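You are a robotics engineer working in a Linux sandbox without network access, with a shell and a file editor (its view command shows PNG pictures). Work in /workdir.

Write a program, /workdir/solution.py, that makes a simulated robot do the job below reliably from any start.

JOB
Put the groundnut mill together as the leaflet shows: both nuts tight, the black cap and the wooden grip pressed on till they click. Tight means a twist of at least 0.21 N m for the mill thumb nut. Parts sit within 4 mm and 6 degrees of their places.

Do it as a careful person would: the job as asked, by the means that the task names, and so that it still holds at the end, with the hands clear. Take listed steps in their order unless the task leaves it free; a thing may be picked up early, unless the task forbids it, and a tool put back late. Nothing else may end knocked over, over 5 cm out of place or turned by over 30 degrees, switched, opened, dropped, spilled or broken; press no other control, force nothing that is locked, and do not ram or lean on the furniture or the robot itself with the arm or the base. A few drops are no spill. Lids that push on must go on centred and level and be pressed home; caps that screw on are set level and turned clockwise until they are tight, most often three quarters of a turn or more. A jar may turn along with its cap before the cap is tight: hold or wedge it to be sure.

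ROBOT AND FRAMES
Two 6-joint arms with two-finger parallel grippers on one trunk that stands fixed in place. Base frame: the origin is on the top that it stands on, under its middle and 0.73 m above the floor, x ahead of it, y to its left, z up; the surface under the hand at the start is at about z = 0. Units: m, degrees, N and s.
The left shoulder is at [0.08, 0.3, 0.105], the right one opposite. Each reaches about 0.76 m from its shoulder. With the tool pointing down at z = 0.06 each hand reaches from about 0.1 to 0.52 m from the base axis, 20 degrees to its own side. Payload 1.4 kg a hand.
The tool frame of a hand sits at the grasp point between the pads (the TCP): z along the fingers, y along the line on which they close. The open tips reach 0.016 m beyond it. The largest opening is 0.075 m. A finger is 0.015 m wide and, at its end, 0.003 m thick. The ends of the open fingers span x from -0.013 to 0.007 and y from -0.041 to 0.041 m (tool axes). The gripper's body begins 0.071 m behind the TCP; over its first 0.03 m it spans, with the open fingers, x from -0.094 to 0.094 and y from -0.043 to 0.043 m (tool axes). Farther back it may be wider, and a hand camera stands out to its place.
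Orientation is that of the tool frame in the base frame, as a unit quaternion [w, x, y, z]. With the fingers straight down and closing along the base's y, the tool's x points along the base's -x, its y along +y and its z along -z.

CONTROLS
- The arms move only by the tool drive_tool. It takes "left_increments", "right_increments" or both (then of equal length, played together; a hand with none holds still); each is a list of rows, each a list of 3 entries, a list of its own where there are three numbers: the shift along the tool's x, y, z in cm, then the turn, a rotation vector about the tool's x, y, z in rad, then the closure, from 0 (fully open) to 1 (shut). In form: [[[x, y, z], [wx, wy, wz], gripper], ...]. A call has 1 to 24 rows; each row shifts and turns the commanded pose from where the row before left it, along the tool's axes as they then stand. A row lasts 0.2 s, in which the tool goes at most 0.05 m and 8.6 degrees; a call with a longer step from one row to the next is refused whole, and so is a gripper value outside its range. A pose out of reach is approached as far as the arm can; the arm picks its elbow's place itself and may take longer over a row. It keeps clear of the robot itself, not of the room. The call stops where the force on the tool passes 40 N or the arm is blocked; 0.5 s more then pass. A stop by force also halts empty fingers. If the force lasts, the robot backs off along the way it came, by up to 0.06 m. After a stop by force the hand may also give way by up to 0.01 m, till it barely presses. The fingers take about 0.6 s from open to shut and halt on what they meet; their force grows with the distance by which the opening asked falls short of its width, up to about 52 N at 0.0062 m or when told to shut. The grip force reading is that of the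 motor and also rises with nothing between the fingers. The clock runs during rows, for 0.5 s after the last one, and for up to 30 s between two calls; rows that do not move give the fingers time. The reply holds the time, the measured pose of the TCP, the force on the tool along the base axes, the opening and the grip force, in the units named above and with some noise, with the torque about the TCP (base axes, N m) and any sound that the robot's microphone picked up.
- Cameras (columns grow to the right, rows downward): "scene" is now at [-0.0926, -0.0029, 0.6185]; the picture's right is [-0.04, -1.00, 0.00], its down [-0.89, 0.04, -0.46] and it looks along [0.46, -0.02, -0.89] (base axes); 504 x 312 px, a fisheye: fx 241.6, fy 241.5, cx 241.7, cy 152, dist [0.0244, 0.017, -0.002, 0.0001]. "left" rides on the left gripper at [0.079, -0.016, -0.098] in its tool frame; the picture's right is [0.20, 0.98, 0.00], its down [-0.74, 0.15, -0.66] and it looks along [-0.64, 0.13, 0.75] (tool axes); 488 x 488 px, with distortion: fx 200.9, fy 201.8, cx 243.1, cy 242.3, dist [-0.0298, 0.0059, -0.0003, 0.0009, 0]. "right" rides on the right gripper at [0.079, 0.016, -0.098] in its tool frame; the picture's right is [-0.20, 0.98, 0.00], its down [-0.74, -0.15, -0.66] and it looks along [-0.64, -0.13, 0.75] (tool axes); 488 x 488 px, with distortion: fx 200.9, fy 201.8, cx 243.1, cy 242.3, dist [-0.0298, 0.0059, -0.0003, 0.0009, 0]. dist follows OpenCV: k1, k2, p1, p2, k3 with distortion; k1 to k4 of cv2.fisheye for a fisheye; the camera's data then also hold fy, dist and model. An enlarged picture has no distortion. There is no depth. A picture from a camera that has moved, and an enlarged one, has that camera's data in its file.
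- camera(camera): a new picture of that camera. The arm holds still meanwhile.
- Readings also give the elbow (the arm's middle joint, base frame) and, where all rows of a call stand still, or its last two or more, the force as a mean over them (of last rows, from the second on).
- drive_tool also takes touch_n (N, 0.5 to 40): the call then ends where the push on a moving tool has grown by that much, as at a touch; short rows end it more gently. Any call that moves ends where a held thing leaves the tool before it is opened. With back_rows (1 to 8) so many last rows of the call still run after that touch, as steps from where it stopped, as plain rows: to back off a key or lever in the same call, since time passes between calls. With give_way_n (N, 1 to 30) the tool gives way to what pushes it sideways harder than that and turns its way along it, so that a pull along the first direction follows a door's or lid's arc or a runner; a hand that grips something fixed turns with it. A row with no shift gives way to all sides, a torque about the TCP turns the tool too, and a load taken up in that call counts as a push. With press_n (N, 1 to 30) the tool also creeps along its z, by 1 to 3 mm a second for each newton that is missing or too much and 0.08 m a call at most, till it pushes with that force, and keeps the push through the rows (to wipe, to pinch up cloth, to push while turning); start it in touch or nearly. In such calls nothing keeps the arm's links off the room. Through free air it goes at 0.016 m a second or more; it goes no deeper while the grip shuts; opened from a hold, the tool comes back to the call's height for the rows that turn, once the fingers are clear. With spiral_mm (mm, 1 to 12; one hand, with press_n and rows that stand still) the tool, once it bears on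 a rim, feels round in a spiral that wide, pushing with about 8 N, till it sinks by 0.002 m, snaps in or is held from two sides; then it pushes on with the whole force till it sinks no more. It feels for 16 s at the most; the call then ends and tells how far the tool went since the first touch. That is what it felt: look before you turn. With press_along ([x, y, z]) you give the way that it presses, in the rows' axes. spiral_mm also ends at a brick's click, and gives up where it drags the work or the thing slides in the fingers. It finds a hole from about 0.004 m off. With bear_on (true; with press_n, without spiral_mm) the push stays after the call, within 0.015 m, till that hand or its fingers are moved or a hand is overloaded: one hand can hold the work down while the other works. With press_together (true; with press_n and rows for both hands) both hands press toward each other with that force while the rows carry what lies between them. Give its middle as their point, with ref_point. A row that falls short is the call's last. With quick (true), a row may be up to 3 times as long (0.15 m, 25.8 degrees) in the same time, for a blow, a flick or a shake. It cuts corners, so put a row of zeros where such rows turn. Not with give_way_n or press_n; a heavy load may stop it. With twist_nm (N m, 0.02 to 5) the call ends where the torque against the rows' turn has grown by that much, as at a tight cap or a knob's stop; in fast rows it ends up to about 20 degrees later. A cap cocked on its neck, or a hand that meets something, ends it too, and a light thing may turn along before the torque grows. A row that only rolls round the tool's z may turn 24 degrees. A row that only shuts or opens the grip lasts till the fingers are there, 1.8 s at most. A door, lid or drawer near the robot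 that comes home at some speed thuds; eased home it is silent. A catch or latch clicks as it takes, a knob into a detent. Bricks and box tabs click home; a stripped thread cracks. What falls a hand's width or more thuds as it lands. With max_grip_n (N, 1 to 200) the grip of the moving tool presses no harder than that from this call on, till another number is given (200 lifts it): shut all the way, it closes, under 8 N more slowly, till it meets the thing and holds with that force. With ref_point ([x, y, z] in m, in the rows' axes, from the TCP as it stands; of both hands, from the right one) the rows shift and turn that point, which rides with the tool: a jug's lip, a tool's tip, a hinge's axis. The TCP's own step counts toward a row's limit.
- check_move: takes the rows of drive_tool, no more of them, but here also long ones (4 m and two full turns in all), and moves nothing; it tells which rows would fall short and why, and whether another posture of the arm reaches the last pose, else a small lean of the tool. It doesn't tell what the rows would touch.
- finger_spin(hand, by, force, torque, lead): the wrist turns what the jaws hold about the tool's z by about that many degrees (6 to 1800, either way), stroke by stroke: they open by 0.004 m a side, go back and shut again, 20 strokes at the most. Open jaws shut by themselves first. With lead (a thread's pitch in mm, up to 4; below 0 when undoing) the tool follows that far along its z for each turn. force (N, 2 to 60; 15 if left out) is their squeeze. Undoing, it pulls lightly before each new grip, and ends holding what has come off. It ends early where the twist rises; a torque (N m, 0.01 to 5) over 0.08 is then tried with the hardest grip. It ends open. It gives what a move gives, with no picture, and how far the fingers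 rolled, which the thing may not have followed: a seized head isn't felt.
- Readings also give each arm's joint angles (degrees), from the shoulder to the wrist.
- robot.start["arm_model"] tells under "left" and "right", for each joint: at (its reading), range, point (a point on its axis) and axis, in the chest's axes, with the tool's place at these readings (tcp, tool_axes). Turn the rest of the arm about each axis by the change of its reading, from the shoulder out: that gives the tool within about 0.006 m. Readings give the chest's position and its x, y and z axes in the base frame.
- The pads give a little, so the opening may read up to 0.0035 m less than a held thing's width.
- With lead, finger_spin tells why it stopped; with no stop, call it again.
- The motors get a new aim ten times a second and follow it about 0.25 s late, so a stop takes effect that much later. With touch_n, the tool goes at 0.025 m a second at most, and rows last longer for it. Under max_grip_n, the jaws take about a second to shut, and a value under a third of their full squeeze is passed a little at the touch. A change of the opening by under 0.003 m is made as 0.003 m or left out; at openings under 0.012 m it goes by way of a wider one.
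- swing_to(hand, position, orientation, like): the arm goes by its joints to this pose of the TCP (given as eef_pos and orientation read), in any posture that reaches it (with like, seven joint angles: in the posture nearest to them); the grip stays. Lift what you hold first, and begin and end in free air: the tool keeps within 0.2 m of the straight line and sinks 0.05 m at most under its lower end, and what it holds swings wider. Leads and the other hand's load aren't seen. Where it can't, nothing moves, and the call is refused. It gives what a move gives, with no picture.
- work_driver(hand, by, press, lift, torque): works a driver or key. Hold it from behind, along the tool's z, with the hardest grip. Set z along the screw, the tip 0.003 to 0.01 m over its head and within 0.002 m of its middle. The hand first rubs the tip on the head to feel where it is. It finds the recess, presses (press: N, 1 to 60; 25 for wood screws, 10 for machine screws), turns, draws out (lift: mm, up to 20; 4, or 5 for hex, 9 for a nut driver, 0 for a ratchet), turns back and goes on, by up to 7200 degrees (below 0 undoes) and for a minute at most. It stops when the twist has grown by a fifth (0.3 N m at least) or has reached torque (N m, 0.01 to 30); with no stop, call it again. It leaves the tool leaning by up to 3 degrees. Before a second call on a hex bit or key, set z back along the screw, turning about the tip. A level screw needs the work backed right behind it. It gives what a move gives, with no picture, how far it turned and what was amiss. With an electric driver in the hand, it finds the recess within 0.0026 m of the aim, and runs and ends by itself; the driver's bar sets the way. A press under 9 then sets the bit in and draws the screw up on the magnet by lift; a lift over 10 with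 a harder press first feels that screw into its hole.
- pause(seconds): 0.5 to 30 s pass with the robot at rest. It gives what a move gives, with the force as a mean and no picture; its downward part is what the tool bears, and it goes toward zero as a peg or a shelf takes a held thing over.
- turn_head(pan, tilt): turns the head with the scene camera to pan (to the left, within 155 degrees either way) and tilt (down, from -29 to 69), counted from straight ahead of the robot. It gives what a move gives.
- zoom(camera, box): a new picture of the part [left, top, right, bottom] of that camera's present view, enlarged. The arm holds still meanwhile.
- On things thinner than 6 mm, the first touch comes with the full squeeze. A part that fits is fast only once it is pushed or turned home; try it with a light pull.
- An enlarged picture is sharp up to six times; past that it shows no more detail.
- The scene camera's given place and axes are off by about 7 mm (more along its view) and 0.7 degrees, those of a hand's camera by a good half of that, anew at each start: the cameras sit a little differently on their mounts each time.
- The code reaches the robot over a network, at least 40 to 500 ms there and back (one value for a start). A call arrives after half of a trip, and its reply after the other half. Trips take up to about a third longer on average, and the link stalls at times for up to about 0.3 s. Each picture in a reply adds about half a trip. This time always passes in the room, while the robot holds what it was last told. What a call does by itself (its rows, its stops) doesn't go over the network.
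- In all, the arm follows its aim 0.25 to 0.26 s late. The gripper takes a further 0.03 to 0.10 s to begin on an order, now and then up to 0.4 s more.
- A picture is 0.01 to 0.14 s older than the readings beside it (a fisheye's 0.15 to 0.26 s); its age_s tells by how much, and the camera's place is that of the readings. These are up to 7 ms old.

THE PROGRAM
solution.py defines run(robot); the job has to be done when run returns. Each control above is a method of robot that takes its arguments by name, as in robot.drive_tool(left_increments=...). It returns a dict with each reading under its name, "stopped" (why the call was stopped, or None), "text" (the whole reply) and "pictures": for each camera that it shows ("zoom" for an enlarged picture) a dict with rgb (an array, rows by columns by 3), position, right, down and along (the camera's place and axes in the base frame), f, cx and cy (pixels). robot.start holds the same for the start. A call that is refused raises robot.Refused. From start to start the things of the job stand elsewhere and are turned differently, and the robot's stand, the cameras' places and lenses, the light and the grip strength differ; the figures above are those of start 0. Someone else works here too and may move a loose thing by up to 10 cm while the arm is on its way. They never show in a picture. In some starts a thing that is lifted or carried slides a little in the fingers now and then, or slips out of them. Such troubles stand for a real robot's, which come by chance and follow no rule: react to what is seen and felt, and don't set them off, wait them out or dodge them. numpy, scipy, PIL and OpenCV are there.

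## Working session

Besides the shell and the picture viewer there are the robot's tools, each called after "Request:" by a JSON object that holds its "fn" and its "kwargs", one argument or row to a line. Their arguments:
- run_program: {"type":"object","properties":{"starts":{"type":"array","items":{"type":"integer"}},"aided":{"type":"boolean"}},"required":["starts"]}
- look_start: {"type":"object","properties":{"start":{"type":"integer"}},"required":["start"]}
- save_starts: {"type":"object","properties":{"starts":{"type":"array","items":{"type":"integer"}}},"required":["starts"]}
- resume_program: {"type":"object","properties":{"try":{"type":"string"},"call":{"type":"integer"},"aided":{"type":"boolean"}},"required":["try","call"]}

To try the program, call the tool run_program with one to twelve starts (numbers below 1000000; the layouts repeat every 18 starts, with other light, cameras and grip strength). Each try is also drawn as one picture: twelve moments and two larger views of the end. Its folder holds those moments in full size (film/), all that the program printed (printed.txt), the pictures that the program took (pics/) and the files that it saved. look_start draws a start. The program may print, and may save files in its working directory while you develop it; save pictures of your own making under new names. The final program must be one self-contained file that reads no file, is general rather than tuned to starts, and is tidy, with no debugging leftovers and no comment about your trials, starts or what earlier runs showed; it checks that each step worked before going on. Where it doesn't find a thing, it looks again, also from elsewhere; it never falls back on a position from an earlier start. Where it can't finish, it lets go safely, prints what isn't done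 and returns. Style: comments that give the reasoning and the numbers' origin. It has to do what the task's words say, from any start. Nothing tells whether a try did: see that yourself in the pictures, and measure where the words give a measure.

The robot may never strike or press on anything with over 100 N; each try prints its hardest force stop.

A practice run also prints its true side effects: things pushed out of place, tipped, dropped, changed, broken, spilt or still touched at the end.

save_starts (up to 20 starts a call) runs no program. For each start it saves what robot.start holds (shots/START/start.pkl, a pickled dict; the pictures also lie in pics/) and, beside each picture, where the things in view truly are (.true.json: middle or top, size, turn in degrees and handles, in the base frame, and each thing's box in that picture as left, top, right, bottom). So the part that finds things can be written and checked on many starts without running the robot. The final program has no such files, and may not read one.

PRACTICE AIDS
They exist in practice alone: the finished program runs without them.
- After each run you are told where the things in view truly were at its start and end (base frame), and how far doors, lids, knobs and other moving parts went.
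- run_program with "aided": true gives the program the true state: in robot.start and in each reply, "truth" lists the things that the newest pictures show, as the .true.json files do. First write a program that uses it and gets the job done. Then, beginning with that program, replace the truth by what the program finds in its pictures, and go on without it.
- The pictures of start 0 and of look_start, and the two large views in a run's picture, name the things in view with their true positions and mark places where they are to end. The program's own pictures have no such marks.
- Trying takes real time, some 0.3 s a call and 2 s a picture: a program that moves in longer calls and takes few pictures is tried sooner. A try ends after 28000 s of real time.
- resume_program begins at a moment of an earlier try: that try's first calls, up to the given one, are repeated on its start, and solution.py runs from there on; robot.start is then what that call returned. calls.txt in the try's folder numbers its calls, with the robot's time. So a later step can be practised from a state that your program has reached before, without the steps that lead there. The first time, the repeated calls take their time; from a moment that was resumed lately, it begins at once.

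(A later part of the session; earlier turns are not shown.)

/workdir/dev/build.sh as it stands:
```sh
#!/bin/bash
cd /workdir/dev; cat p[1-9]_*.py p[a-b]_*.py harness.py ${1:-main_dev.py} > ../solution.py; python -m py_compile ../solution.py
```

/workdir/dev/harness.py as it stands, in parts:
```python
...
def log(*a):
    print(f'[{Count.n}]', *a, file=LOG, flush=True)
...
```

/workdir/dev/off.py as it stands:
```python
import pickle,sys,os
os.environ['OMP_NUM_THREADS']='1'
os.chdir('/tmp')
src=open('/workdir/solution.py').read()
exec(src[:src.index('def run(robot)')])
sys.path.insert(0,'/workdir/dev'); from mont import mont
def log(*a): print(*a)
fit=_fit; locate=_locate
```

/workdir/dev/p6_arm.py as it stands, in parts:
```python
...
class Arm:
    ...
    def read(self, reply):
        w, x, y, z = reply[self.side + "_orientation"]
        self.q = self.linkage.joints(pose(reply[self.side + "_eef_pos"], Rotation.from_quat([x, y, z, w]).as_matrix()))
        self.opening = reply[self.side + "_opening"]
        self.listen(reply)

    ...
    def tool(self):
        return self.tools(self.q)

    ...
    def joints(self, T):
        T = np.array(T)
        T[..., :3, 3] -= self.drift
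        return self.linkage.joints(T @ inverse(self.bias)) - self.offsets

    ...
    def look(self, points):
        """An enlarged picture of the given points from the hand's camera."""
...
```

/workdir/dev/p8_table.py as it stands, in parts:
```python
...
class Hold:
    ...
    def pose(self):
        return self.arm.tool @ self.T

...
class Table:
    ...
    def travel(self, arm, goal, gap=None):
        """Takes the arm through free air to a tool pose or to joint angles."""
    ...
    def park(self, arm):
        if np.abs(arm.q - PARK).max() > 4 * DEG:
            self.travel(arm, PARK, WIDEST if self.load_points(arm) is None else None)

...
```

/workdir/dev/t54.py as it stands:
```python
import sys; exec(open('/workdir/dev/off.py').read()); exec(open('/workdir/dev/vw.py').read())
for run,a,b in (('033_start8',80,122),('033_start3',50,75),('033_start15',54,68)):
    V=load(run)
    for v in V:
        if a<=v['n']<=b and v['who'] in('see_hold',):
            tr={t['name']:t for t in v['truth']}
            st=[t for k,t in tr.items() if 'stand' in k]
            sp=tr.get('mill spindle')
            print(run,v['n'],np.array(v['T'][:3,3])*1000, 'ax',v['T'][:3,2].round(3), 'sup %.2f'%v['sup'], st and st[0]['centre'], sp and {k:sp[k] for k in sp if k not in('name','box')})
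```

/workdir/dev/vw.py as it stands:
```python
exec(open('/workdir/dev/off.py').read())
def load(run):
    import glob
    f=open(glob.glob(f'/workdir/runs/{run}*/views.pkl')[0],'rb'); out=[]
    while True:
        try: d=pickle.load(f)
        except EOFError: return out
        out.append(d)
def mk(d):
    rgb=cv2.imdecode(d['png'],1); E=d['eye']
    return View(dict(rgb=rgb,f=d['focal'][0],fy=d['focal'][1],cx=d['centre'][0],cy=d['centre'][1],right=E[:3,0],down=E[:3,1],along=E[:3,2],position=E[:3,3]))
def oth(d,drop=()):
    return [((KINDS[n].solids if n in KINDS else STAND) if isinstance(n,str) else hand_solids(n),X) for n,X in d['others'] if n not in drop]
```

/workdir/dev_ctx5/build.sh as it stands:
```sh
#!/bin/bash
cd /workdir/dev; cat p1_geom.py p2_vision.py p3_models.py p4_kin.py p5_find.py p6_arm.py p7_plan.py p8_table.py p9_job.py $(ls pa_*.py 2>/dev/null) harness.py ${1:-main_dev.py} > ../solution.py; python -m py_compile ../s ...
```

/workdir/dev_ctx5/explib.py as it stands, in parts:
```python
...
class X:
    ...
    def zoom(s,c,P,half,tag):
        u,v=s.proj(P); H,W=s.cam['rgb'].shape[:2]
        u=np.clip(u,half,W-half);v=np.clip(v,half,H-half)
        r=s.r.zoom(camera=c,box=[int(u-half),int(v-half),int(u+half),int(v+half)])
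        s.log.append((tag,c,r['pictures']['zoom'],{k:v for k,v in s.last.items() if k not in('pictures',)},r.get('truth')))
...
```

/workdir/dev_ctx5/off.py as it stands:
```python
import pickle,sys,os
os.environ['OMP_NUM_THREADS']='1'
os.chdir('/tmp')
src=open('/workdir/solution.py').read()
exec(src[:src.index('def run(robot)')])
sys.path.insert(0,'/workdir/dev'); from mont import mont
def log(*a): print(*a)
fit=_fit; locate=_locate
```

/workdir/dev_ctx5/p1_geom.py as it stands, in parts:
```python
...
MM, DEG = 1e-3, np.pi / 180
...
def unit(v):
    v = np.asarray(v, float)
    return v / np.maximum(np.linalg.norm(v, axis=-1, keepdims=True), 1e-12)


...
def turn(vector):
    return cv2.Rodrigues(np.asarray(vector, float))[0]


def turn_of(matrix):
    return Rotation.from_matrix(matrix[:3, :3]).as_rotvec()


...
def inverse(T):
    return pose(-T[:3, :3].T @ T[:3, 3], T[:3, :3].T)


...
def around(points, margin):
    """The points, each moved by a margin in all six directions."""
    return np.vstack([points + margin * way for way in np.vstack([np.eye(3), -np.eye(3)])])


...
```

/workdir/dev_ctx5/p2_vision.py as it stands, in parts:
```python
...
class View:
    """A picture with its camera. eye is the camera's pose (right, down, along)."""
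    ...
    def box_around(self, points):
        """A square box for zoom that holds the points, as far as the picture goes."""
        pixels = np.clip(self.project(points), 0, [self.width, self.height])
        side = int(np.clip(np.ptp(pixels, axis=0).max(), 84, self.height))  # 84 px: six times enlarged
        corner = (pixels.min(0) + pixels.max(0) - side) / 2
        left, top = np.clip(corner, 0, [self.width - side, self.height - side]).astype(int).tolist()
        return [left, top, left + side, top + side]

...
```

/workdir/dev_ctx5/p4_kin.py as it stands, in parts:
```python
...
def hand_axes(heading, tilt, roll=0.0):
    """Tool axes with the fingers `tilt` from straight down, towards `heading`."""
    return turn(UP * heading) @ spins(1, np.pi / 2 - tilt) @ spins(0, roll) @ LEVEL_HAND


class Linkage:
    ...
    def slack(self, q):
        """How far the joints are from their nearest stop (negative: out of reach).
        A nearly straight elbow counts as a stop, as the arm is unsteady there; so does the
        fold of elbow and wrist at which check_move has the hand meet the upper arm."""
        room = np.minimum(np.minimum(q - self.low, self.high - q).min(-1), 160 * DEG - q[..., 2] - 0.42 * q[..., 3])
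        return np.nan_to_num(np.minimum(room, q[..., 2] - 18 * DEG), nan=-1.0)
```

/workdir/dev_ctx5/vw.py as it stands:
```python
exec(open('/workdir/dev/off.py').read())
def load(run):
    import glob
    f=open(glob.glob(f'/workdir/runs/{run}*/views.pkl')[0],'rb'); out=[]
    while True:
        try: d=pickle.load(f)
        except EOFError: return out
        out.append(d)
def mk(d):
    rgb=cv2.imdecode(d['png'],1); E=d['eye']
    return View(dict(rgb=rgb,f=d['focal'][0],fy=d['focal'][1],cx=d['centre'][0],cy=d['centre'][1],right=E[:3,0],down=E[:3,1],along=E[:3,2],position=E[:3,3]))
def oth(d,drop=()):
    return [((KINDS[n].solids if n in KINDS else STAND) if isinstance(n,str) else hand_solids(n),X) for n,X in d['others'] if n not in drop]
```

```bash
cd /workdir/dev; sed -i "s#exec(open('/workdir/dev/off.py').read()); exec#exec#" t54.py; python t54.py 2>&1 | cut -c1-250 | head -32
```

```text
033_start8 86 [117.66   0.44  89.18] ax [-0.81 -0.01 -0.59] sup 0.65 [0.405, 0.07, 0.089] {'centre': [0.521, -0.122, 0.153], 'size': [0.01, 0.01, 0.187], 'yaw': -95.0, 'tilt': 1, 'foot_top_z': [0.059, 0.247]}
033_start8 88 [113.37  -0.45  94.4 ] ax [-0.78 -0.   -0.62] sup 0.64 [0.405, 0.07, 0.089] {'centre': [0.404, 0.069, 0.168], 'size': [0.01, 0.01, 0.187], 'yaw': -69.0, 'tilt': 1, 'foot_top_z': [0.075, 0.262]}
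033_start8 93 [111.56  -0.89  96.6 ] ax [-0.77 -0.   -0.64] sup 0.63 [0.405, 0.07, 0.089] {'centre': [0.402, 0.067, 0.161], 'size': [0.01, 0.01, 0.187], 'yaw': -70.0, 'tilt': 2, 'foot_top_z': [0.067, 0.255]}
033_start8 96 [111.81  -0.98  96.49] ax [-0.77 -0.   -0.64] sup 0.60 [0.405, 0.07, 0.089] {'centre': [0.4, 0.066, 0.158], 'size': [0.01, 0.01, 0.187], 'yaw': -69.0, 'tilt': 3, 'foot_top_z': [0.065, 0.252]}
033_start8 98 [113.98  -1.49  93.47] ax [-0.79  0.   -0.62] sup 0.59 [0.405, 0.07, 0.089] {'centre': [0.403, 0.07, 0.155], 'size': [0.01, 0.01, 0.187], 'yaw': -69.0, 'tilt': 6, 'foot_top_z': [0.062, 0.249]}
033_start8 100 [117.34  -1.    89.23] ax [-0.81 -0.   -0.58] sup 0.59 [0.405, 0.07, 0.089] {'centre': [0.4, 0.067, 0.155], 'size': [0.01, 0.01, 0.187], 'yaw': -69.0, 'tilt': 6, 'foot_top_z': [0.062, 0.249]}
033_start8 105 [116.52  -1.21  90.39] ax [-0.81  0.   -0.59] sup 0.64 [0.405, 0.07, 0.089] {'centre': [0.401, 0.067, 0.159], 'size': [0.01, 0.01, 0.187], 'yaw': -70.0, 'tilt': 2, 'foot_top_z': [0.066, 0.253]}
033_start8 110 [115.32  -1.32  91.65] ax [-0.8  0.  -0.6] sup 0.64 [0.405, 0.07, 0.089] {'centre': [0.403, 0.066, 0.16], 'size': [0.01, 0.01, 0.187], 'yaw': -69.0, 'tilt': 2, 'foot_top_z': [0.066, 0.254]}
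033_start8 112 [116.39  -1.24  90.29] ax [-0.81  0.   -0.59] sup 0.62 [0.405, 0.07, 0.089] {'centre': [0.4, 0.066, 0.159], 'size': [0.01, 0.01, 0.187], 'yaw': -70.0, 'tilt': 3, 'foot_top_z': [0.065, 0.252]}
033_start8 117 [115.96  -1.25  90.65] ax [-0.81  0.   -0.59] sup 0.64 [0.405, 0.07, 0.089] {'centre': [0.4, 0.067, 0.158], 'size': [0.01, 0.01, 0.187], 'yaw': -69.0, 'tilt': 2, 'foot_top_z': [0.065, 0.252]}
033_start8 119 [118.13  -1.08  87.9 ] ax [-0.82 -0.   -0.57] sup 0.62 [0.405, 0.07, 0.089] {'centre': [0.403, 0.069, 0.155], 'size': [0.01, 0.01, 0.187], 'yaw': -69.0, 'tilt': 3, 'foot_top_z': [0.062, 0.249]}
033_start8 121 [117.44  -1.    88.66] ax [-0.82 -0.   -0.57] sup 0.64 [0.405, 0.07, 0.089] {'centre': [0.402, 0.069, 0.161], 'size': [0.01, 0.01, 0.187], 'yaw': -69.0, 'tilt': 2, 'foot_top_z': [0.067, 0.254]}
033_start3 56 [120.35   0.91  85.48] ax [-0.81 -0.01 -0.58] sup 0.70 [] {'centre': [0.486, -0.082, 0.152], 'size': [0.01, 0.01, 0.187], 'yaw': -95.0, 'tilt': 1, 'foot_top_z': [0.058, 0.245]}
033_start3 58 [118.21   0.19  88.7 ] ax [-0.8  -0.01 -0.6 ] sup 0.69 [0.405, 0.12, 0.089] {'centre': [0.403, 0.119, 0.164], 'size': [0.01, 0.01, 0.187], 'yaw': -69.0, 'tilt': 2, 'foot_top_z': [0.07, 0.257]}
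033_start3 63 [118.12  -0.    88.86] ax [-0.8  -0.01 -0.6 ] sup 0.70 [0.405, 0.12, 0.089] {'centre': [0.403, 0.119, 0.16], 'size': [0.01, 0.01, 0.187], 'yaw': -71.0, 'tilt': 2, 'foot_top_z': [0.066, 0.254]}
033_start3 65 [117.91  -0.13  89.07] ax [-0.8  -0.01 -0.6 ] sup 0.68 [0.405, 0.12, 0.089] {'centre': [0.404, 0.12, 0.157], 'size': [0.01, 0.01, 0.187], 'yaw': -71.0, 'tilt': 2, 'foot_top_z': [0.063, 0.251]}
033_start3 67 [117.19  -0.29  90.06] ax [-0.8 -0.  -0.6] sup 0.71 [0.405, 0.12, 0.089] {'centre': [0.404, 0.12, 0.163], 'size': [0.01, 0.01, 0.187], 'yaw': -71.0, 'tilt': 2, 'foot_top_z': [0.069, 0.257]}
033_start3 71 [117.65  -0.31  89.12] ax [-0.8 -0.  -0.6] sup 0.71 [0.405, 0.12, 0.089] {'centre': [0.404, 0.117, 0.16], 'size': [0.01, 0.01, 0.187], 'yaw': -70.0, 'tilt': 3, 'foot_top_z': [0.066, 0.254]}
033_start15 57 [102.14   0.01  76.64] ax [-0.81  0.   -0.59] sup 0.80 [0.405, 0.07, 0.089] {'centre': [0.452, -0.169, 0.154], 'size': [0.01, 0.01, 0.187], 'yaw': -88.0, 'tilt': 1, 'foot_top_z': [0.06, 0.247]}
033_start15 59 [102.08   0.14  77.37] ax [-0.81  0.   -0.59] sup 0.61 [0.405, 0.07, 0.089] {'centre': [0.408, 0.069, 0.171], 'size': [0.01, 0.01, 0.187], 'yaw': -69.0, 'tilt': 1, 'foot_top_z': [0.077, 0.264]}
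033_start15 63 [102.29   0.33  77.04] ax [-0.81 -0.   -0.59] sup 0.57 [0.405, 0.07, 0.089] {'centre': [0.405, 0.07, 0.16], 'size': [0.01, 0.01, 0.187], 'yaw': -70.0, 'tilt': 1, 'foot_top_z': [0.066, 0.253]}
033_start15 65 [101.48   0.57  78.35] ax [-0.8 -0.  -0.6] sup 0.54 [0.405, 0.07, 0.089] {'centre': [0.407, 0.069, 0.151], 'size': [0.01, 0.01, 0.187], 'yaw': -70.0, 'tilt': 2, 'foot_top_z': [0.058, 0.245]}
033_start15 67 [101.29  -0.14  78.89] ax [-0.8  0.  -0.6] sup 0.43 [0.405, 0.07, 0.089] {'centre': [0.406, 0.07, 0.127], 'size': [0.01, 0.01, 0.187], 'yaw': -70.0, 'tilt': 1, 'foot_top_z': [0.033, 0.22]}
033_start15 67 [ 65.33   4.19 107.33] ax [-0.52 -0.03 -0.85] sup 0.55 [0.405, 0.07, 0.089] {'centre': [0.406, 0.07, 0.127], 'size': [0.01, 0.01, 0.187], 'yaw': -70.0, 'tilt': 1, 'foot_top_z': [0.033, 0.22]}
033_start15 67 [ 65.16   4.21 107.43] ax [-0.52 -0.03 -0.85] sup 0.54 [0.405, 0.07, 0.089] {'centre': [0.406, 0.07, 0.127], 'size': [0.01, 0.01, 0.187], 'yaw': -70.0, 'tilt': 1, 'foot_top_z': [0.033, 0.22]}
033_start15 67 [ 65.35   4.19 107.33] ax [-0.52 -0.03 -0.85] sup 0.55 [0.405, 0.07, 0.089] {'centre': [0.406, 0.07, 0.127], 'size': [0.01, 0.01, 0.187], 'yaw': -70.0, 'tilt': 1, 'foot_top_z': [0.033, 0.22]}
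```

```bash
cd /workdir; for s in 10 14 16; do echo == $s; grep -m3 -B2 -A1 "other arm" runs/033_start$s/log.txt | grep -v "   sag" | sed 's/  */ /g' | cut -c1-330; done; echo; grep -m3 -B1 "robot's body" runs/033_start4/log.txt | sed 's/  */ /g' | cut -c1-330; grep -n "check_move" dev/*.py | head
```

```text
== 10
[118] === TAKE upper burr right merit 1.27 at [141.88 232.59 10.48] head 100 tilt 39 -> head 30 tilt 39 pt [0. 0. 9.] twist 0 [320. -10.]
[119] drive r 24 [345.6 115.5 274.8] F [-4 -6 -5] M [ 0.07 -0.05 -0.06] o 75.0 g 0 
[120] drive r 15 [140.5 238.8 91.6] F [0 0 2] M [-0.07 0.01 -0.1 ] o 75.0 g 0 right hand out of reach, approached as far as the arm can: row 12 (row 12: the arm would meet the other arm; short by 0.007 m and 1.0 degrees)
--
[121] === TAKE upper burr right merit 1.27 at [141.88 232.59 10.48] head 100 tilt 39 -> head 30 tilt 39 pt [0. 0. 9.] twist 0 [320. -10.]
[122] drive r 5 [140. 239. 90.2] F [-2 -7 -1] M [-0.05 -0.04 -0.09] o 75.0 g 0 right hand out of reach, approached as far as the arm can: row 2 (row 2: the arm would meet the other arm; short by 0.005 m and 1.0 degrees)
--
[123] === TAKE upper burr right merit 1.27 at [141.88 232.59 10.48] head 100 tilt 39 -> head 30 tilt 39 pt [0. 0. 9.] twist 0 [320. -10.]
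[124] drive r 5 [137.5 238.7 86.5] F [-2 -8 -1] M [ 0.08 0.02 -0.08] o 75.0 g 0 right hand out of reach, approached as far as the arm can: row 3 (row 3: the arm would meet the other arm; short by 0.007 m and 1.0 degrees)
== 14
[105] sight lower burr sup 0.67 d [-7.82 5.24 6.55] r [0.54 0.4 0. ]
[105] learn right [ 0.59 -0. -0.1 -1.9 -1.07 1.82] [-9.64 3.62 -3.24] [ 0.28 0.68 -0.15]
[106] drive r 3 [181.6 275.6 51.8] F [9 2 9] M [0.35 0.76 0.42] o 74.7 g 0 right hand out of reach, approached as far as the arm can: row 2 (row 2: the arm would meet the other arm; short by 0.008 m and 1.0 degrees) the left upper arm leant on something, up to 11 N
--
[107] === TAKE lower burr right merit 1.29 at [160.54 297.43 7.49] head 90 tilt 39 -> head 60 tilt 39 pt [0. 0. 9.] twist 0 [230. -10.]
[108] drive r 8 [182.8 274.4 51.3] F [ 6 -5 7] M [0.63 0.52 0.55] o 74.9 g 0 right hand out of reach, approached as far as the arm can: row 3 (row 3: the arm would meet the other arm; short by 0.001 m and 4.0 degrees) the left upper arm leant on something, up to 11 N
--
[109] === TAKE lower burr right merit 1.30 at [160.54 297.43 7.49] head 80 tilt 39 -> head 50 tilt 39 pt [0. 0. 9.] twist 0 [230. -10.]
[110] drive r 10 [182.5 273.5 50.9] F [ 8 -2 9] M [0.59 0.74 0.59] o 74.7 g 0 right hand out of reach, approached as far as the arm can: row 3 (row 3: the arm would meet the other arm; short by 0.001 m and 3.0 degrees) the left upper arm leant on something, up to 11 N
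== 16
[143] get_bearings stand sup 0.65 d [-0.04 -0.17 -0.5 ] r [ 0.08 -0.04 0.01]
[143] learn right [-0.43 0.19 -0.11 -0.27 0.86 -3.39] [ 6.03 -4.69 1.66] [-0.13 -0.02 -0.01]
[144] drive r 16 [174.4 268.7 86.3] F [ -2 -12 -2] M [-0.09 0.03 0.1 ] o 42.0 g 0 right hand out of reach, approached as far as the arm can: row 14 (row 14: the arm would meet the other arm; short by 0.008 m and 0.0 degrees)
--
[149] sight worm sup 0.87 d [0.6 0.6 0.37] r [ 0.12 0.1 -0. ]
[149] learn right [-0.36 0.01 -0.03 -0.48 0.85 -3.33] [ 5.49 -11.26 -4.05] [-0.08 0.02 -0.04]
[150] drive r 5 {'touch_n': 25} [167.4 277.9 55.9] F [0 0 3] M [-0.1 0.03 0.04] o 42.0 g 0 right hand out of reach, approached as far as the arm can: row 2 (row 2: the arm would meet the other arm; short by 0.008 m and 0.0 degrees)

[487] sag [ 0.07 -1.13 -0.11 -1.87 0.55 1.17] q [ 74.44 98.84 117.28 57.06 40.1 -70.56]
[488] drive r 2 [ 57.3 -27.2 61.7] F [0 0 2] M [-0.06 -0.08 0.03] o 39.8 g 0 right hand out of reach, approached as far as the arm can: row 1 (row 1: the arm would meet the robot's body; short by 0.003 m and 1.0 degrees)
--
[495] learn right [ 0.04 -0.06 -0.38 3.69 -2.59 -0.81] [18.84 -0.6 -2.71] [ 0.23 0.37 -0.19]
[496] drive r 5 {'touch_n': 25} [ 58.5 -24. 62.7] F [ 1 -1 2] M [-0.03 -0.03 0.01] o 39.8 g 0 right hand out of reach, approached as far as the arm can: row 1 (row 1: the arm would meet the robot's body; short by 0.008 m and 0.0 degrees)
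--
[502] learn right [ 0.04 -0.06 -0.38 3.69 -2.6 -0.81] [19.19 -0.83 -3.07] [ 0.19 0.37 -0.2 ]
[503] drive r 4 {'touch_n': 25} [ 58.1 -26.2 61.2] F [3 3 1] M [-0.05 -0.07 0.01] o 39.8 g 0 right hand out of reach, approached as far as the arm can: row 1 (row 1: the arm would meet the robot's body; short by 0.011 m and 0.0 degrees)
dev/main_x.py:9:        t = robot.check_move(right_increments=[[(S[:3, 3] * 100).tolist(), turn_of(S).tolist(), 0]])['text']
dev/p4_kin.py:87:        fold of elbow and wrist at which check_move has the hand meet the upper arm."""
dev/p7_plan.py:56:        # The hand against its own upper arm and base; check_move stops the camera 90 and 118 mm from them.
dev/p8_table.py:110:                           [(0.005, 0, 0.03), (0, 0, 0.07)]])  # its foot, as far out as check_move guards it
```

```bash
cd /workdir; ls runs/033_start14/ | grep -v "^f0\|state\|head0" ; ls runs/033_start14/film; cat dev/main_x.py | head -50; cat dev/plan17.py
```

```text
calls.txt
film
film.png
log.txt
pics
printed.txt
solution.py
views.pkl
00_0s.png
01_14s.png
02_36s.png
03_55s.png
04_71s.png
05_82s.png
06_95s.png
07_108s.png
08_121s.png
09_148s.png
10_169s.png
11_180s.png
def run(robot):
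    job = Table(robot); arm = job.arms[1]; L = arm.linkage
    job.travel(arm, pose([0.3, -0.15, 0.15], hand_axes(30*DEG, 30 * DEG)))
    job.park(job.arms[0])
    def ok(T):
        A = L.tool(arm.aim); q = L.joints(T)
        if L.slack(q) < 0: return None
        S = inverse(A) @ T
        t = robot.check_move(right_increments=[[(S[:3, 3] * 100).tolist(), turn_of(S).tolist(), 0]])['text']
        if Count.n < 2 and 'body' in t: log(t[:600]); Count.n += 1
        return 'body' not in t
    for head, tilt, ys, zs in ((0, 34, (-0.12, -0.06, -0.03, 0, 0.04), (0.03, 0.1)), (0, 15, (-0.03,), (0.03, 0.1)), (45, 25, (-0.05, 0, 0.05, .1), (0.03, 0.1)), (90, 25, (-0.05, 0, 0.05, .12), (0.03, .12)), (135, 25, (0, 0.05), (0.03,))):
        for y in ys:
            for z in zs:
                P = lambda x: pose([x, y, z], hand_axes(head * DEG, tilt * DEG))
                lo, hi = 0.0, 0.28
                for k in range(7):
                    m = (lo + hi) / 2; r = ok(P(m))
                    if r: hi = m
                    else: lo = m; why = r
                T = P(hi); q = L.joints(T)
                log(head, tilt, y, z, 'x %.0f' % (hi * 1000), why, 'cam', carry(T, [0.084, 0.016, -0.111]) * 1000, 'cross', L.skeleton(q)[3] * 1000, 'q', np.round(q / DEG))
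# offline: survey + plan every layout with teleporting arms
exec(open('/workdir/dev/off.py').read())
import glob, time, multiprocessing as mp
cv2.setNumThreads(1)
ALL=[0,1,2,3,4,6,7,8,9,10,11,12,13,14,15,16,17]
class Fake:
    def __init__(s,n): s.start=pickle.load(open(f'/workdir/shots/{n}/start.pkl','rb'))
def make(n):
    L=pickle.load(open(glob.glob(f'/workdir/runs/00[89]_start{n}/log.pkl')[0],'rb'))
    J=Assembler(Fake(n))
    J.head=View(L['wide']); J.head_view=lambda p=None: View(stitched(L['tiles']),J.head.eye)
    for a in J.arms: a.q=PARK.copy()
    J.survey(); return J
f = lambda T: 'h%.0f t%.0f' % (np.arctan2(-T[0, 1], T[1, 1]) / DEG, np.arccos(-T[2, 2]) / DEG)
def go(J,arm,goal,gap):
    goal=arm.joints(goal) if np.ndim(goal)==2 else goal
    nodes=J.space(arm).route(arm,goal,gap,J.load_points(arm)); arm.q=goal; return len(nodes)
def do(J,part,m,out):
    t=time.time(); arm=m.arm; other=J.arms[arm is J.arms[0]]; legs=[]
    try:
        if np.abs(other.q-PARK).max()>1e-3: legs.append(go(J,other,PARK,WIDEST))
        part.T=m.source; way=approach(part.name,m.grasp,part.T)
        legs.append(go(J,arm,shifted(part.T@m.grasp.tool,1.3*way),m.grasp.gap))
        J.hold=Hold(arm,part,m.grasp,inverse(m.grasp.tool)); arm.q=arm.joints(shifted(part.T@m.grasp.tool,0.058*UP))
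        if m.seat:
            legs.append(go(J,arm,J.hold.tool_for(m.at(m.seat.top+15*MM,m.twist)),m.grasp.width))
        else:
            legs.append(go(J,arm,J.hold.tool_for(shifted(m.target,0.035*UP)),m.grasp.width))
    except Trouble as e: legs.append('!! '+str(e))
    if m.seat:
        part.T=m.at(m.seat.height); J.loose.remove(part); J.fitted.append(part); arm.q=arm.joints(m.at(m.seat.top+12*MM,m.twist)@m.grasp.tool)
    else:
        part.T=m.target; part.reach=1.0; arm.q=arm.joints(shifted(m.target@m.grasp.tool,approach(part.name,m.grasp,m.target)))
    J.hold=None
    out.append(f"{part.name[:7]}:{arm.side[0]}{'' if m.seat else '>'+str(np.round(m.target[:2,3]*1000).astype(int))} {m.merit:.2f}"+''.join(l for l in legs if isinstance(l,str))+(' (%.0fs)'%(time.time()-t) if time.time()-t>5 else ''))
def job(n):
    out=[]; t0=time.process_time()
    try:
        J=make(n); out.append('missing %s'%[k for k in KINDS if k!='plate' and J.missing(k)>0])
        for step in range(13):
            if step==2 and J.missing('grip'): J.loose.append(Part('grip',pickle.load(open('/workdir/runs/029_start0/state_12.pkl','rb'))['loose'][-1][1])); print(J.loose[-1].middle)
            for part,m in iter(J.early_move,None): out.append('EARLY'); do(J,part,m,out)
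            while len(J.fitted)==step:
                part=J.named(SEATS[step].name)[0]; do(J,part,J.choose_move(part,step),out)
            if SEATS[step].name=='nut':
                a,tools=J.widest_swivel(J.fitted[step]); out.append(f'swivel {a.side[0]} {len(tools)*7}')
        J.fitted[CRANK].T=J.stand@DROOPING; a,c=J.best_clamp(); out.append('clamp '+a.side[0])
        o=J.arms[a is J.arms[0]]
        go(J,o,PARK,WIDEST); go(J,a,J.stand @ DROOPING @ c @ pose((0, 0, -0.06)),WIDEST)
    except Exception as e: out.append('FAIL '+traceback.format_exc()[-200:])
    _print(n,'cpu %.0f'%(time.process_time()-t0),' | '.join(out),flush=True)
if __name__=='__main__':
    mp.Pool(2).map(job,[int(a) for a in sys.argv[1:]] or ALL,1)
```

```bash
cd /workdir; nproc; dev/pic 033_start14 700 2 film/09 film/11
```

```text
2
2
```

View /tmp/m.png

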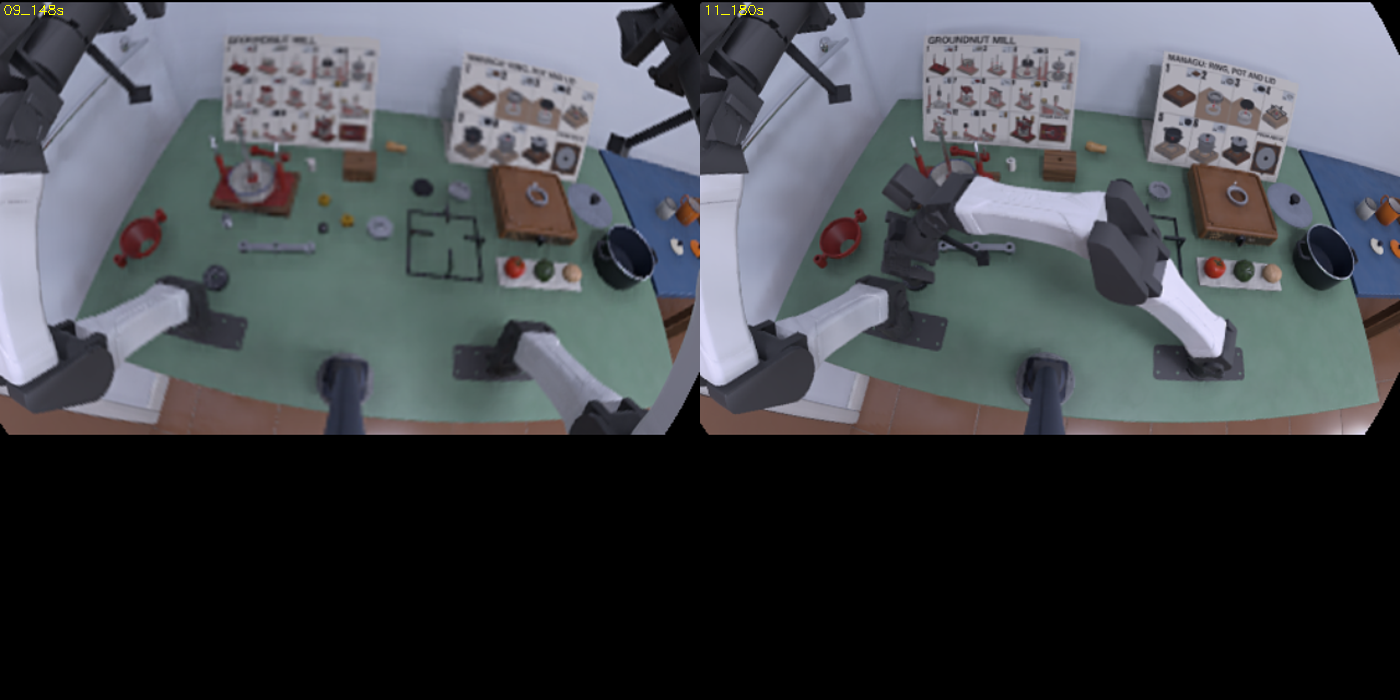

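```bash
cd /workdir/dev; cat > main_x.py <<'E'
def run(robot):
    job = Table(robot); arm = job.arms[1]; L = arm.linkage; left = job.arms[0]
    log('limits', left.linkage.low / DEG, left.linkage.high / DEG, L.low / DEG, L.high / DEG, 'base', L.base, 'sh', L.shoulder, L.links, L.offset)
    job.travel(left, pose([0.33, 0.3, 0.3], hand_axes(0, 50 * DEG))); job.park(left)
    job.travel(arm, pose([0.33, -0.3, 0.3], hand_axes(0, 50 * DEG)))
    job.travel(arm, pose([0.25, -0.05, 0.25], hand_axes(60*DEG, 40 * DEG)))
    rec = []
    def ask(Ts, g):
        A = L.tool(arm.aim); rows = []
        for T in Ts:
            S = inverse(A) @ T; A = T
            rows.append([(S[:3, 3] * 100).tolist(), turn_of(S).tolist(), g])
        return robot.check_move(right_increments=rows)['text']
    def probe(tag, head, tilt, y, z, g, x0=0.27, word='other arm'):
        P = lambda x: pose([x, y, z], hand_axes(head * DEG, tilt * DEG))
        xs = np.arange(x0, -0.02, -0.002); ok = L.slack(L.joints(np.array([P(x) for x in xs]))) > 0
        if not ok.any(): return
        xs = xs[np.argmax(ok):]; ok = ok[np.argmax(ok):]; xs = xs[:np.argmin(np.r_[ok, False])]
        lo, hi = xs[-1], xs[0]
        t = ask([P(hi), P(lo)], g)
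        if len(rec) < 2: log(t[:500])
        if word not in t: log(tag, head, tilt, y, z, g, 'free down to', lo); return
        if word in ask([P(hi)], g): log(tag, head, tilt, y, z, g, 'blocked at', hi); return
        while hi - lo > 0.003:
            m = (lo + hi) / 2
            if word in ask([P(xs[0]), P(m)], g): lo = m
            else: hi = m
        rec.append((tag, left.q.copy(), P(hi), g)); log(tag, head, tilt, y, z, g, 'x %.0f' % (hi * 1000))
    def series(tag):
        for head, tilt in ((60, 39), (80, 39), (100, 39), (80, 55)):
            for y in (0.2, 0.25, 0.297):
                for z in (0.012, 0.07):
                    probe(tag, head, tilt, y, z, 0)
        probe(tag, 80, 39, 0.297, 0.012, 0.6); probe(tag, 80, 39, 0.25, 0.012, 0.6)
    series('park')
    for head, tilt in ((60, 25), (90, 25), (120, 30), (150, 40), (120, 43)):
        for y in (-0.08, -0.036, 0.0, 0.05):
            for z in (0.012, 0.06):
                probe('trunk', head, tilt, y, z, 0.4, 0.2, 'body')
    job.travel(left, np.array([0, 100, 35, 0, 0, 0]) * DEG)
    job.travel(left, np.array([min(170, left.linkage.high[0] / DEG - 5), 100, 35, 0, 0, 0]) * DEG)
    job.travel(left, np.array([min(170, left.linkage.high[0] / DEG - 5), 70, 35, 0, 0, 0]) * DEG)
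    log('left q', left.q / DEG)
    series('tuck')
    pickle.dump(rec, open('probe.pkl', 'wb'))
    robot.turn_head(pan=60, tilt=60); v = View(robot.camera(camera='scene')['pictures']['scene'])
    z = robot.zoom(camera='scene', box=v.box_around(around(np.array([[0.08, 0.3, 0.08]]), 0.13)))['pictures']['zoom']
    cv2.imwrite('base.jpg', z['rgb'][..., ::-1]); pickle.dump(z, open('base.pkl', 'wb'))
    job.head = v
    arm.lens.eye = arm.tool @ arm.mount
    job.travel(arm, pose([0.25, 0.1, 0.12], hand_axes(120*DEG, 35 * DEG)))
    w = arm.look(around(np.array([[0.08, 0.3, 0.08]]), 0.11)); cv2.imwrite('base2.jpg', w.rgb[..., ::-1]); pickle.dump((w.rgb, w.focal, w.centre, w.eye), open('base2.pkl', 'wb'))
E
./build.sh main_x.py
```

```text
(no output)
```

Request:
{"fn": "run_program", "kwargs": {
  "starts": [14],
  "aided": true
}}

```text
start 14: the program ran to its end; ended at 97 s after 554 calls; force stops 0; side effects: none; picture: runs/034_start14/film.png
truly, at the start (base frame, m): paste bowl middle [0.393, 0.515, 0.017], turned -100.0 degrees; mill spindle middle [0.513, 0.026, 0.1], turned -86.0 degrees; lower burr middle [0.164, 0.291, 0.008], turned 143.0 degrees; upper burr middle [0.34, -0.036, 0.011], turned 85.0 degrees; feed worm middle [0.302, 0.309, 0.017], turned 28.0 degrees; mill hopper middle [0.211, 0.494, 0.026], turned 160.0 degrees; bridge bar middle [0.258, 0.181, 0.007], turned -83.0 degrees; spacer collar middle [0.506, 0.15, 0.015], turned -162.0 degrees; mill crank middle [0.539, 0.272, 0.021], turned -98.0 degrees; mill thumb nut middle [0.398, 0.099, 0.01], turned -83.0 degrees; mill thumb nut middle [0.347, 0.038, 0.01], turned -113.0 degrees; spindle cap middle [0.322, 0.089, 0.01], turned -83.0 degrees; crank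 grip middle [0.607, -0.064, 0.014], turned -96.0 degrees; mill stand middle [0.405, 0.27, 0.089], turned -90.0 degrees; burner crown middle [0.475, -0.23, 0.011], turned -90.0 degrees; one-ring cooker middle [0.448, -0.42, 0.04], turned -90.0 degrees
truly, at the end (base frame, m): paste bowl middle [0.393, 0.515, 0.017], turned -100.0 degrees; mill spindle middle [0.513, 0.026, 0.1], turned -86.0 degrees; lower burr middle [0.164, 0.291, 0.008], turned 143.0 degrees; upper burr middle [0.34, -0.036, 0.011], turned 85.0 degrees; feed worm middle [0.302, 0.309, 0.017], turned 28.0 degrees; mill hopper middle [0.211, 0.494, 0.026], turned 160.0 degrees; bridge bar middle [0.258, 0.181, 0.007], turned -83.0 degrees; spacer collar middle [0.506, 0.15, 0.015], turned -162.0 degrees; mill crank middle [0.539, 0.272, 0.021], turned -98.0 degrees; mill thumb nut middle [0.398, 0.099, 0.01], turned -83.0 degrees; mill thumb nut middle [0.347, 0.038, 0.01], turned -113.0 degrees; spindle cap middle [0.322, 0.089, 0.01], turned -83.0 degrees; crank grip middle [0.607, -0.064, 0.014], turned -96.0 degrees; mill stand middle [0.405, 0.27, 0.089], turned -90.0 degrees; spindle holder middle [0.513, 0.026, 0.023], turned -86.0 degrees; square pan support middle [0.32, -0.185, 0.023], turned -90.0 degrees
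```

```bash
cd /workdir; head -12 runs/034_start14/log.txt | cut -c1-500 | grep -v sag; grep -E "park|tuck|trunk|left q" runs/034_start14/log.txt | sed 's/^\[0\] //; s/free down to /F/; s/blocked at /B/' | awk '{k=$1" "$2" "$3; if(k!=p){printf "\n%s: ",k; p=k}; printf "(%s,%s,%s)%s%s ",$4*1000,$5*1000,$6,substr($7,1,6),$8}'; dev/pic 034_start14 600 2 base.jpg base2.jpg
```

```text
[0] limits [-173.01  -28.    -11.77  -74.23  -88.   -118.01] [147.99 178.   161.23 101.77  88.   117.99] [-148.    -27.97  -11.71  -74.26  -88.   -118.  ] [173.   178.03 161.29 101.74  88.   118.  ] base [ 0.06 -0.3   0.06] sh [0.02 0.1 ] (0.26406326893379173, 0.2522662284175193, 0.0739702667990497) [0.04 0.   0.17]
[0] travel left q [ -0. 115.  80.  75.   1.   0.] t 2.2
[0] travel left q [ -1. 130.  75.  40.  -0.   1.] t 2.4
[0] travel right q [  0. 115.  80.  75.  -0.  -0.] t 2.7
[0] travel right q [ 51. 103.  79.  73.   7.  -7.] t 2.3
[0] right hand would fall short: row 2 (row 2: the arm would meet the robot's body; short by 0.187 m and 0.0 degrees; no clear posture reaches the last pose from here)
[0] park 60 39 0.2 0.012 0 free down to -0.02000000000000024
[0] right hand would fall short: row 2 (row 2: the arm would meet the robot's body; short by 0.159 m and 0.0 degrees; another posture of the arm reaches the last pose)

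travel left q: (0,0,115.)80.75. (0,-1000,130.)75.40. 
park 60 39: (200,12,0)F-0.02 (200,70,0)F-0.02 (250,12,0)x159 (250,70,0)x168 (297,12,0)x142 (297,70,0)B0.167 
park 80 39: (200,12,0)F-0.02 (200,70,0)F-0.02 (250,12,0)x184 (250,70,0)x166 (297,12,0)x194 (297,70,0)x186 
park 100 39: (200,12,0)F-0.02 (200,70,0)F-0.02 (250,12,0)x188 (250,70,0)x154 (297,12,0)x193 (297,70,0)B0.165 
park 80 55: (200,12,0)F-0.02 (200,70,0)F-0.02 (250,12,0)x166 (250,70,0)x159 (297,12,0)x195 (297,70,0)x186 
park 80 39: (297,12,0.6)x194 (250,12,0.6)x184 
trunk 60 25: (-80,12,0.4)x71 (-80,60,0.4)x47 (-36,12,0.4)x108 (-36,60,0.4)x88 (0,12,0.4)x115 (0,60,0.4)x89 (50,12,0.4)x82 (50,60,0.4)x48 
trunk 90 25: (-80,12,0.4)x82 (-80,60,0.4)x47 (-36,12,0.4)x103 (-36,60,0.4)x89 (0,12,0.4)x106 (0,60,0.4)x93 (50,12,0.4)x103 (50,60,0.4)x72 
trunk 120 30: (-80,12,0.4)x60 (-80,60,0.4)x-15 (-36,12,0.4)x98 (-36,60,0.4)x64 (0,12,0.4)x105 (0,60,0.4)x93 (50,12,0.4)x94 (50,60,0.4)x79 
trunk 150 40: (-80,12,0.4)x30 (-80,60,0.4)x16 (-36,12,0.4)x45 (-36,60,0.4)x38 (0,12,0.4)x77 (0,60,0.4)x67 (50,12,0.4)x86 (50,60,0.4)x76 
trunk 120 43: (-80,12,0.4)x59 (-80,60,0.4)F-0.01 (-36,12,0.4)x71 (-36,60,0.4)x62 (0,12,0.4)x98 (0,60,0.4)x91 (50,12,0.4)x93 (50,60,0.4)x79 
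travel left q: (0,1000,100.)35.0. (0,100000,36.)-1.0. (0,70000,35.)1.-0. 
left q [142.8: (70270,34780,1.13)-0.34-0.35] 
tuck 60 39: (200,12,0)F-0.02 (200,70,0)F-0.02 (250,12,0)F-0.02 (250,70,0)F-0.02 (297,12,0)F-0.02 (297,70,0)x161 
tuck 80 39: (200,12,0)F-0.02 (200,70,0)F-0.02 (250,12,0)F-0.02 (250,70,0)F-0.02 (297,12,0)F-0.02 (297,70,0)F-0.02 
tuck 100 39: (200,12,0)F-0.02 (200,70,0)F-0.02 (250,12,0)F-0.02 (250,70,0)F-0.02 (297,12,0)F-0.02 (297,70,0)F-0.02 
tuck 80 55: (200,12,0)F-0.02 (200,70,0)F-0.02 (250,12,0)F-0.02 (250,70,0)F-0.02 (297,12,0)F-0.02 (297,70,0)F-0.02 
tuck 80 39: (297,12,0.6)F-0.02 (250,12,0.6)F-0.02 2
```

View /tmp/m.png

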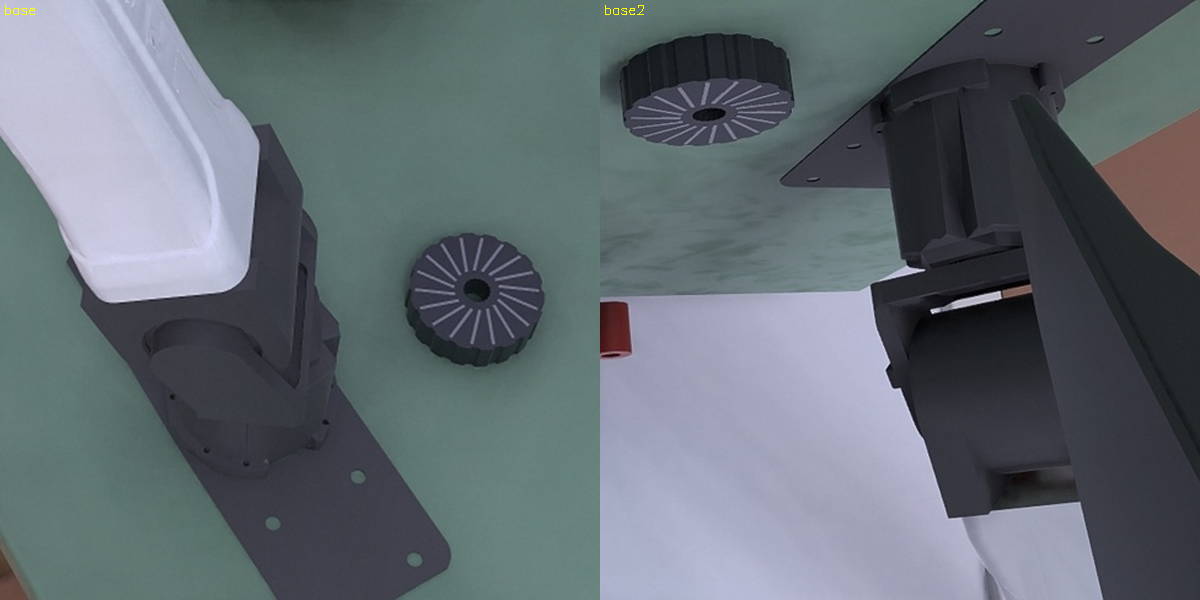

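```bash
cd /workdir/dev; cp ../runs/034_start14/probe.pkl probe1.pkl; python - <<'E'
s=open('main_x.py').read()
a=s.index("    def probe("); b=s.index("    robot.turn_head")
new='''    def probe(tag, R, p0, way, g=0):
        P = lambda d: pose(np.array(p0) + d * unit(way), R)
        ds = np.arange(0, 0.3, 0.002); ok = L.slack(L.joints(np.array([P(d) for d in ds]))) > 2 * DEG
        if not ok.any(): return
        ds = ds[np.argmax(ok):]; ok = ok[np.argmax(ok):]; ds = ds[:np.argmin(np.r_[ok, False])]
        if len(ds) < 5: return
        t = ask([P(ds[0]), P(ds[-1])], g)
        if 'row 1' in t or 'would meet' not in t: return
        why = t.split('would meet')[1].split(';')[0]; short = float(t.split('short by')[1].split('m')[0])
        rec.append((tag, left.q.copy(), P(ds[-1] - short), why, unit(way))); log(tag, why, P(ds[-1] - short)[:3, 3] * 1000)
    rng = np.random.default_rng(0)
    def series(tag, n):
        for k in range(n):
            h = rng.uniform(30, 150) * DEG
            R = turn(rng.normal(0, 8) * DEG * np.array([np.cos(h), np.sin(h), 0])) @ hand_axes(h, rng.uniform(15, 55) * DEG)
            a = rng.uniform(-100, 10) * DEG; out = np.array([np.cos(a), np.sin(a), 0]); z = rng.choice([0.012, 0.012, 0.04, 0.08, 0.13])
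            probe(tag, R, np.array([0.06, 0.3, z]) + 0.21 * out + rng.normal(0, 0.02, 3) * [1, 1, 0], -out)
    series('park', 330)
    for k in range(200):
        h = rng.uniform(-20, 160) * DEG; R = hand_axes(h, rng.uniform(-10, 50) * DEG)
        a = rng.uniform(-80, 70) * DEG; out = np.array([np.cos(a), np.sin(a), 0]); z = rng.choice([0.012, 0.012, 0.04, 0.08, 0.13])
        probe('trunk', R, np.array([0, 0, z]) + 0.2 * out + rng.normal(0, 0.02, 3) * [1, 1, 0], -out)
    job.travel(left, np.array([0, 100, 35, 0, 0, 0]) * DEG)
    job.travel(left, np.array([-170, 100, 35, 0, 0, 0]) * DEG)
    job.travel(left, np.array([-170, 70, 35, 0, 0, 0]) * DEG)
    log('left q', left.q / DEG)
    series('tuck', 250)
    pickle.dump(rec, open('probe.pkl', 'wb'))
'''
open('main_x.py','w').write(s[:a]+new)
E
./build.sh main_x.py
```

```text
(no output)
```

Request:
{"fn": "run_program", "kwargs": {
  "starts": [14],
  "aided": true
}}

```text
start 14: the program ran to its end; ended at 104 s after 652 calls; force stops 0; side effects: none; picture: runs/035_start14/film.png
truly, at the start (base frame, m): paste bowl middle [0.393, 0.515, 0.017], turned -100.0 degrees; mill spindle middle [0.513, 0.026, 0.1], turned -86.0 degrees; lower burr middle [0.164, 0.291, 0.008], turned 143.0 degrees; upper burr middle [0.34, -0.036, 0.011], turned 85.0 degrees; feed worm middle [0.302, 0.309, 0.017], turned 28.0 degrees; mill hopper middle [0.211, 0.494, 0.026], turned 160.0 degrees; bridge bar middle [0.258, 0.181, 0.007], turned -83.0 degrees; spacer collar middle [0.506, 0.15, 0.015], turned -162.0 degrees; mill crank middle [0.539, 0.272, 0.021], turned -98.0 degrees; mill thumb nut middle [0.398, 0.099, 0.01], turned -83.0 degrees; mill thumb nut middle [0.347, 0.038, 0.01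], turned -113.0 degrees; spindle cap middle [0.322, 0.089, 0.01], turned -83.0 degrees; crank grip middle [0.607, -0.064, 0.014], turned -96.0 degrees; mill stand middle [0.405, 0.27, 0.089], turned -90.0 degrees; burner crown middle [0.475, -0.23, 0.011], turned -90.0 degrees; one-ring cooker middle [0.448, -0.42, 0.04], turned -90.0 degrees
truly, at the end (base frame, m): paste bowl middle [0.393, 0.515, 0.017], turned -100.0 degrees; mill spindle middle [0.513, 0.026, 0.1], turned -86.0 degrees; lower burr middle [0.164, 0.291, 0.008], turned 143.0 degrees; upper burr middle [0.34, -0.036, 0.011], turned 85.0 degrees; feed worm middle [0.302, 0.309, 0.017], turned 28.0 degrees; mill hopper middle [0.211, 0.494, 0.026], turned 160.0 degrees; bridge bar middle [0.258, 0.181, 0.007], turned -83.0 degrees; spacer collar middle [0.506, 0.15, 0.015], turned -162.0 degrees; mill crank middle [0.539, 0.272, 0.021], turned -98.0 degrees; mill thumb nut middle [0.398, 0.099, 0.01], turned -83.0 degrees; mill thumb nut middle [0.347, 0.038, 0.01], turned -113.0 degrees; spindle cap middle [0.322, 0.089, 0.01], turned -83.0 degrees; crank grip middle [0.607, -0.064, 0.014], turned -96.0 degrees; square pan support middle [0.32, -0.185, 0.023], turned -90.0 degrees; little burner cap middle [0.475, -0.135, 0.008], turned -90.0 degrees; spindle holder middle [0.513, 0.026, 0.023], turned -86.0 degrees
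```

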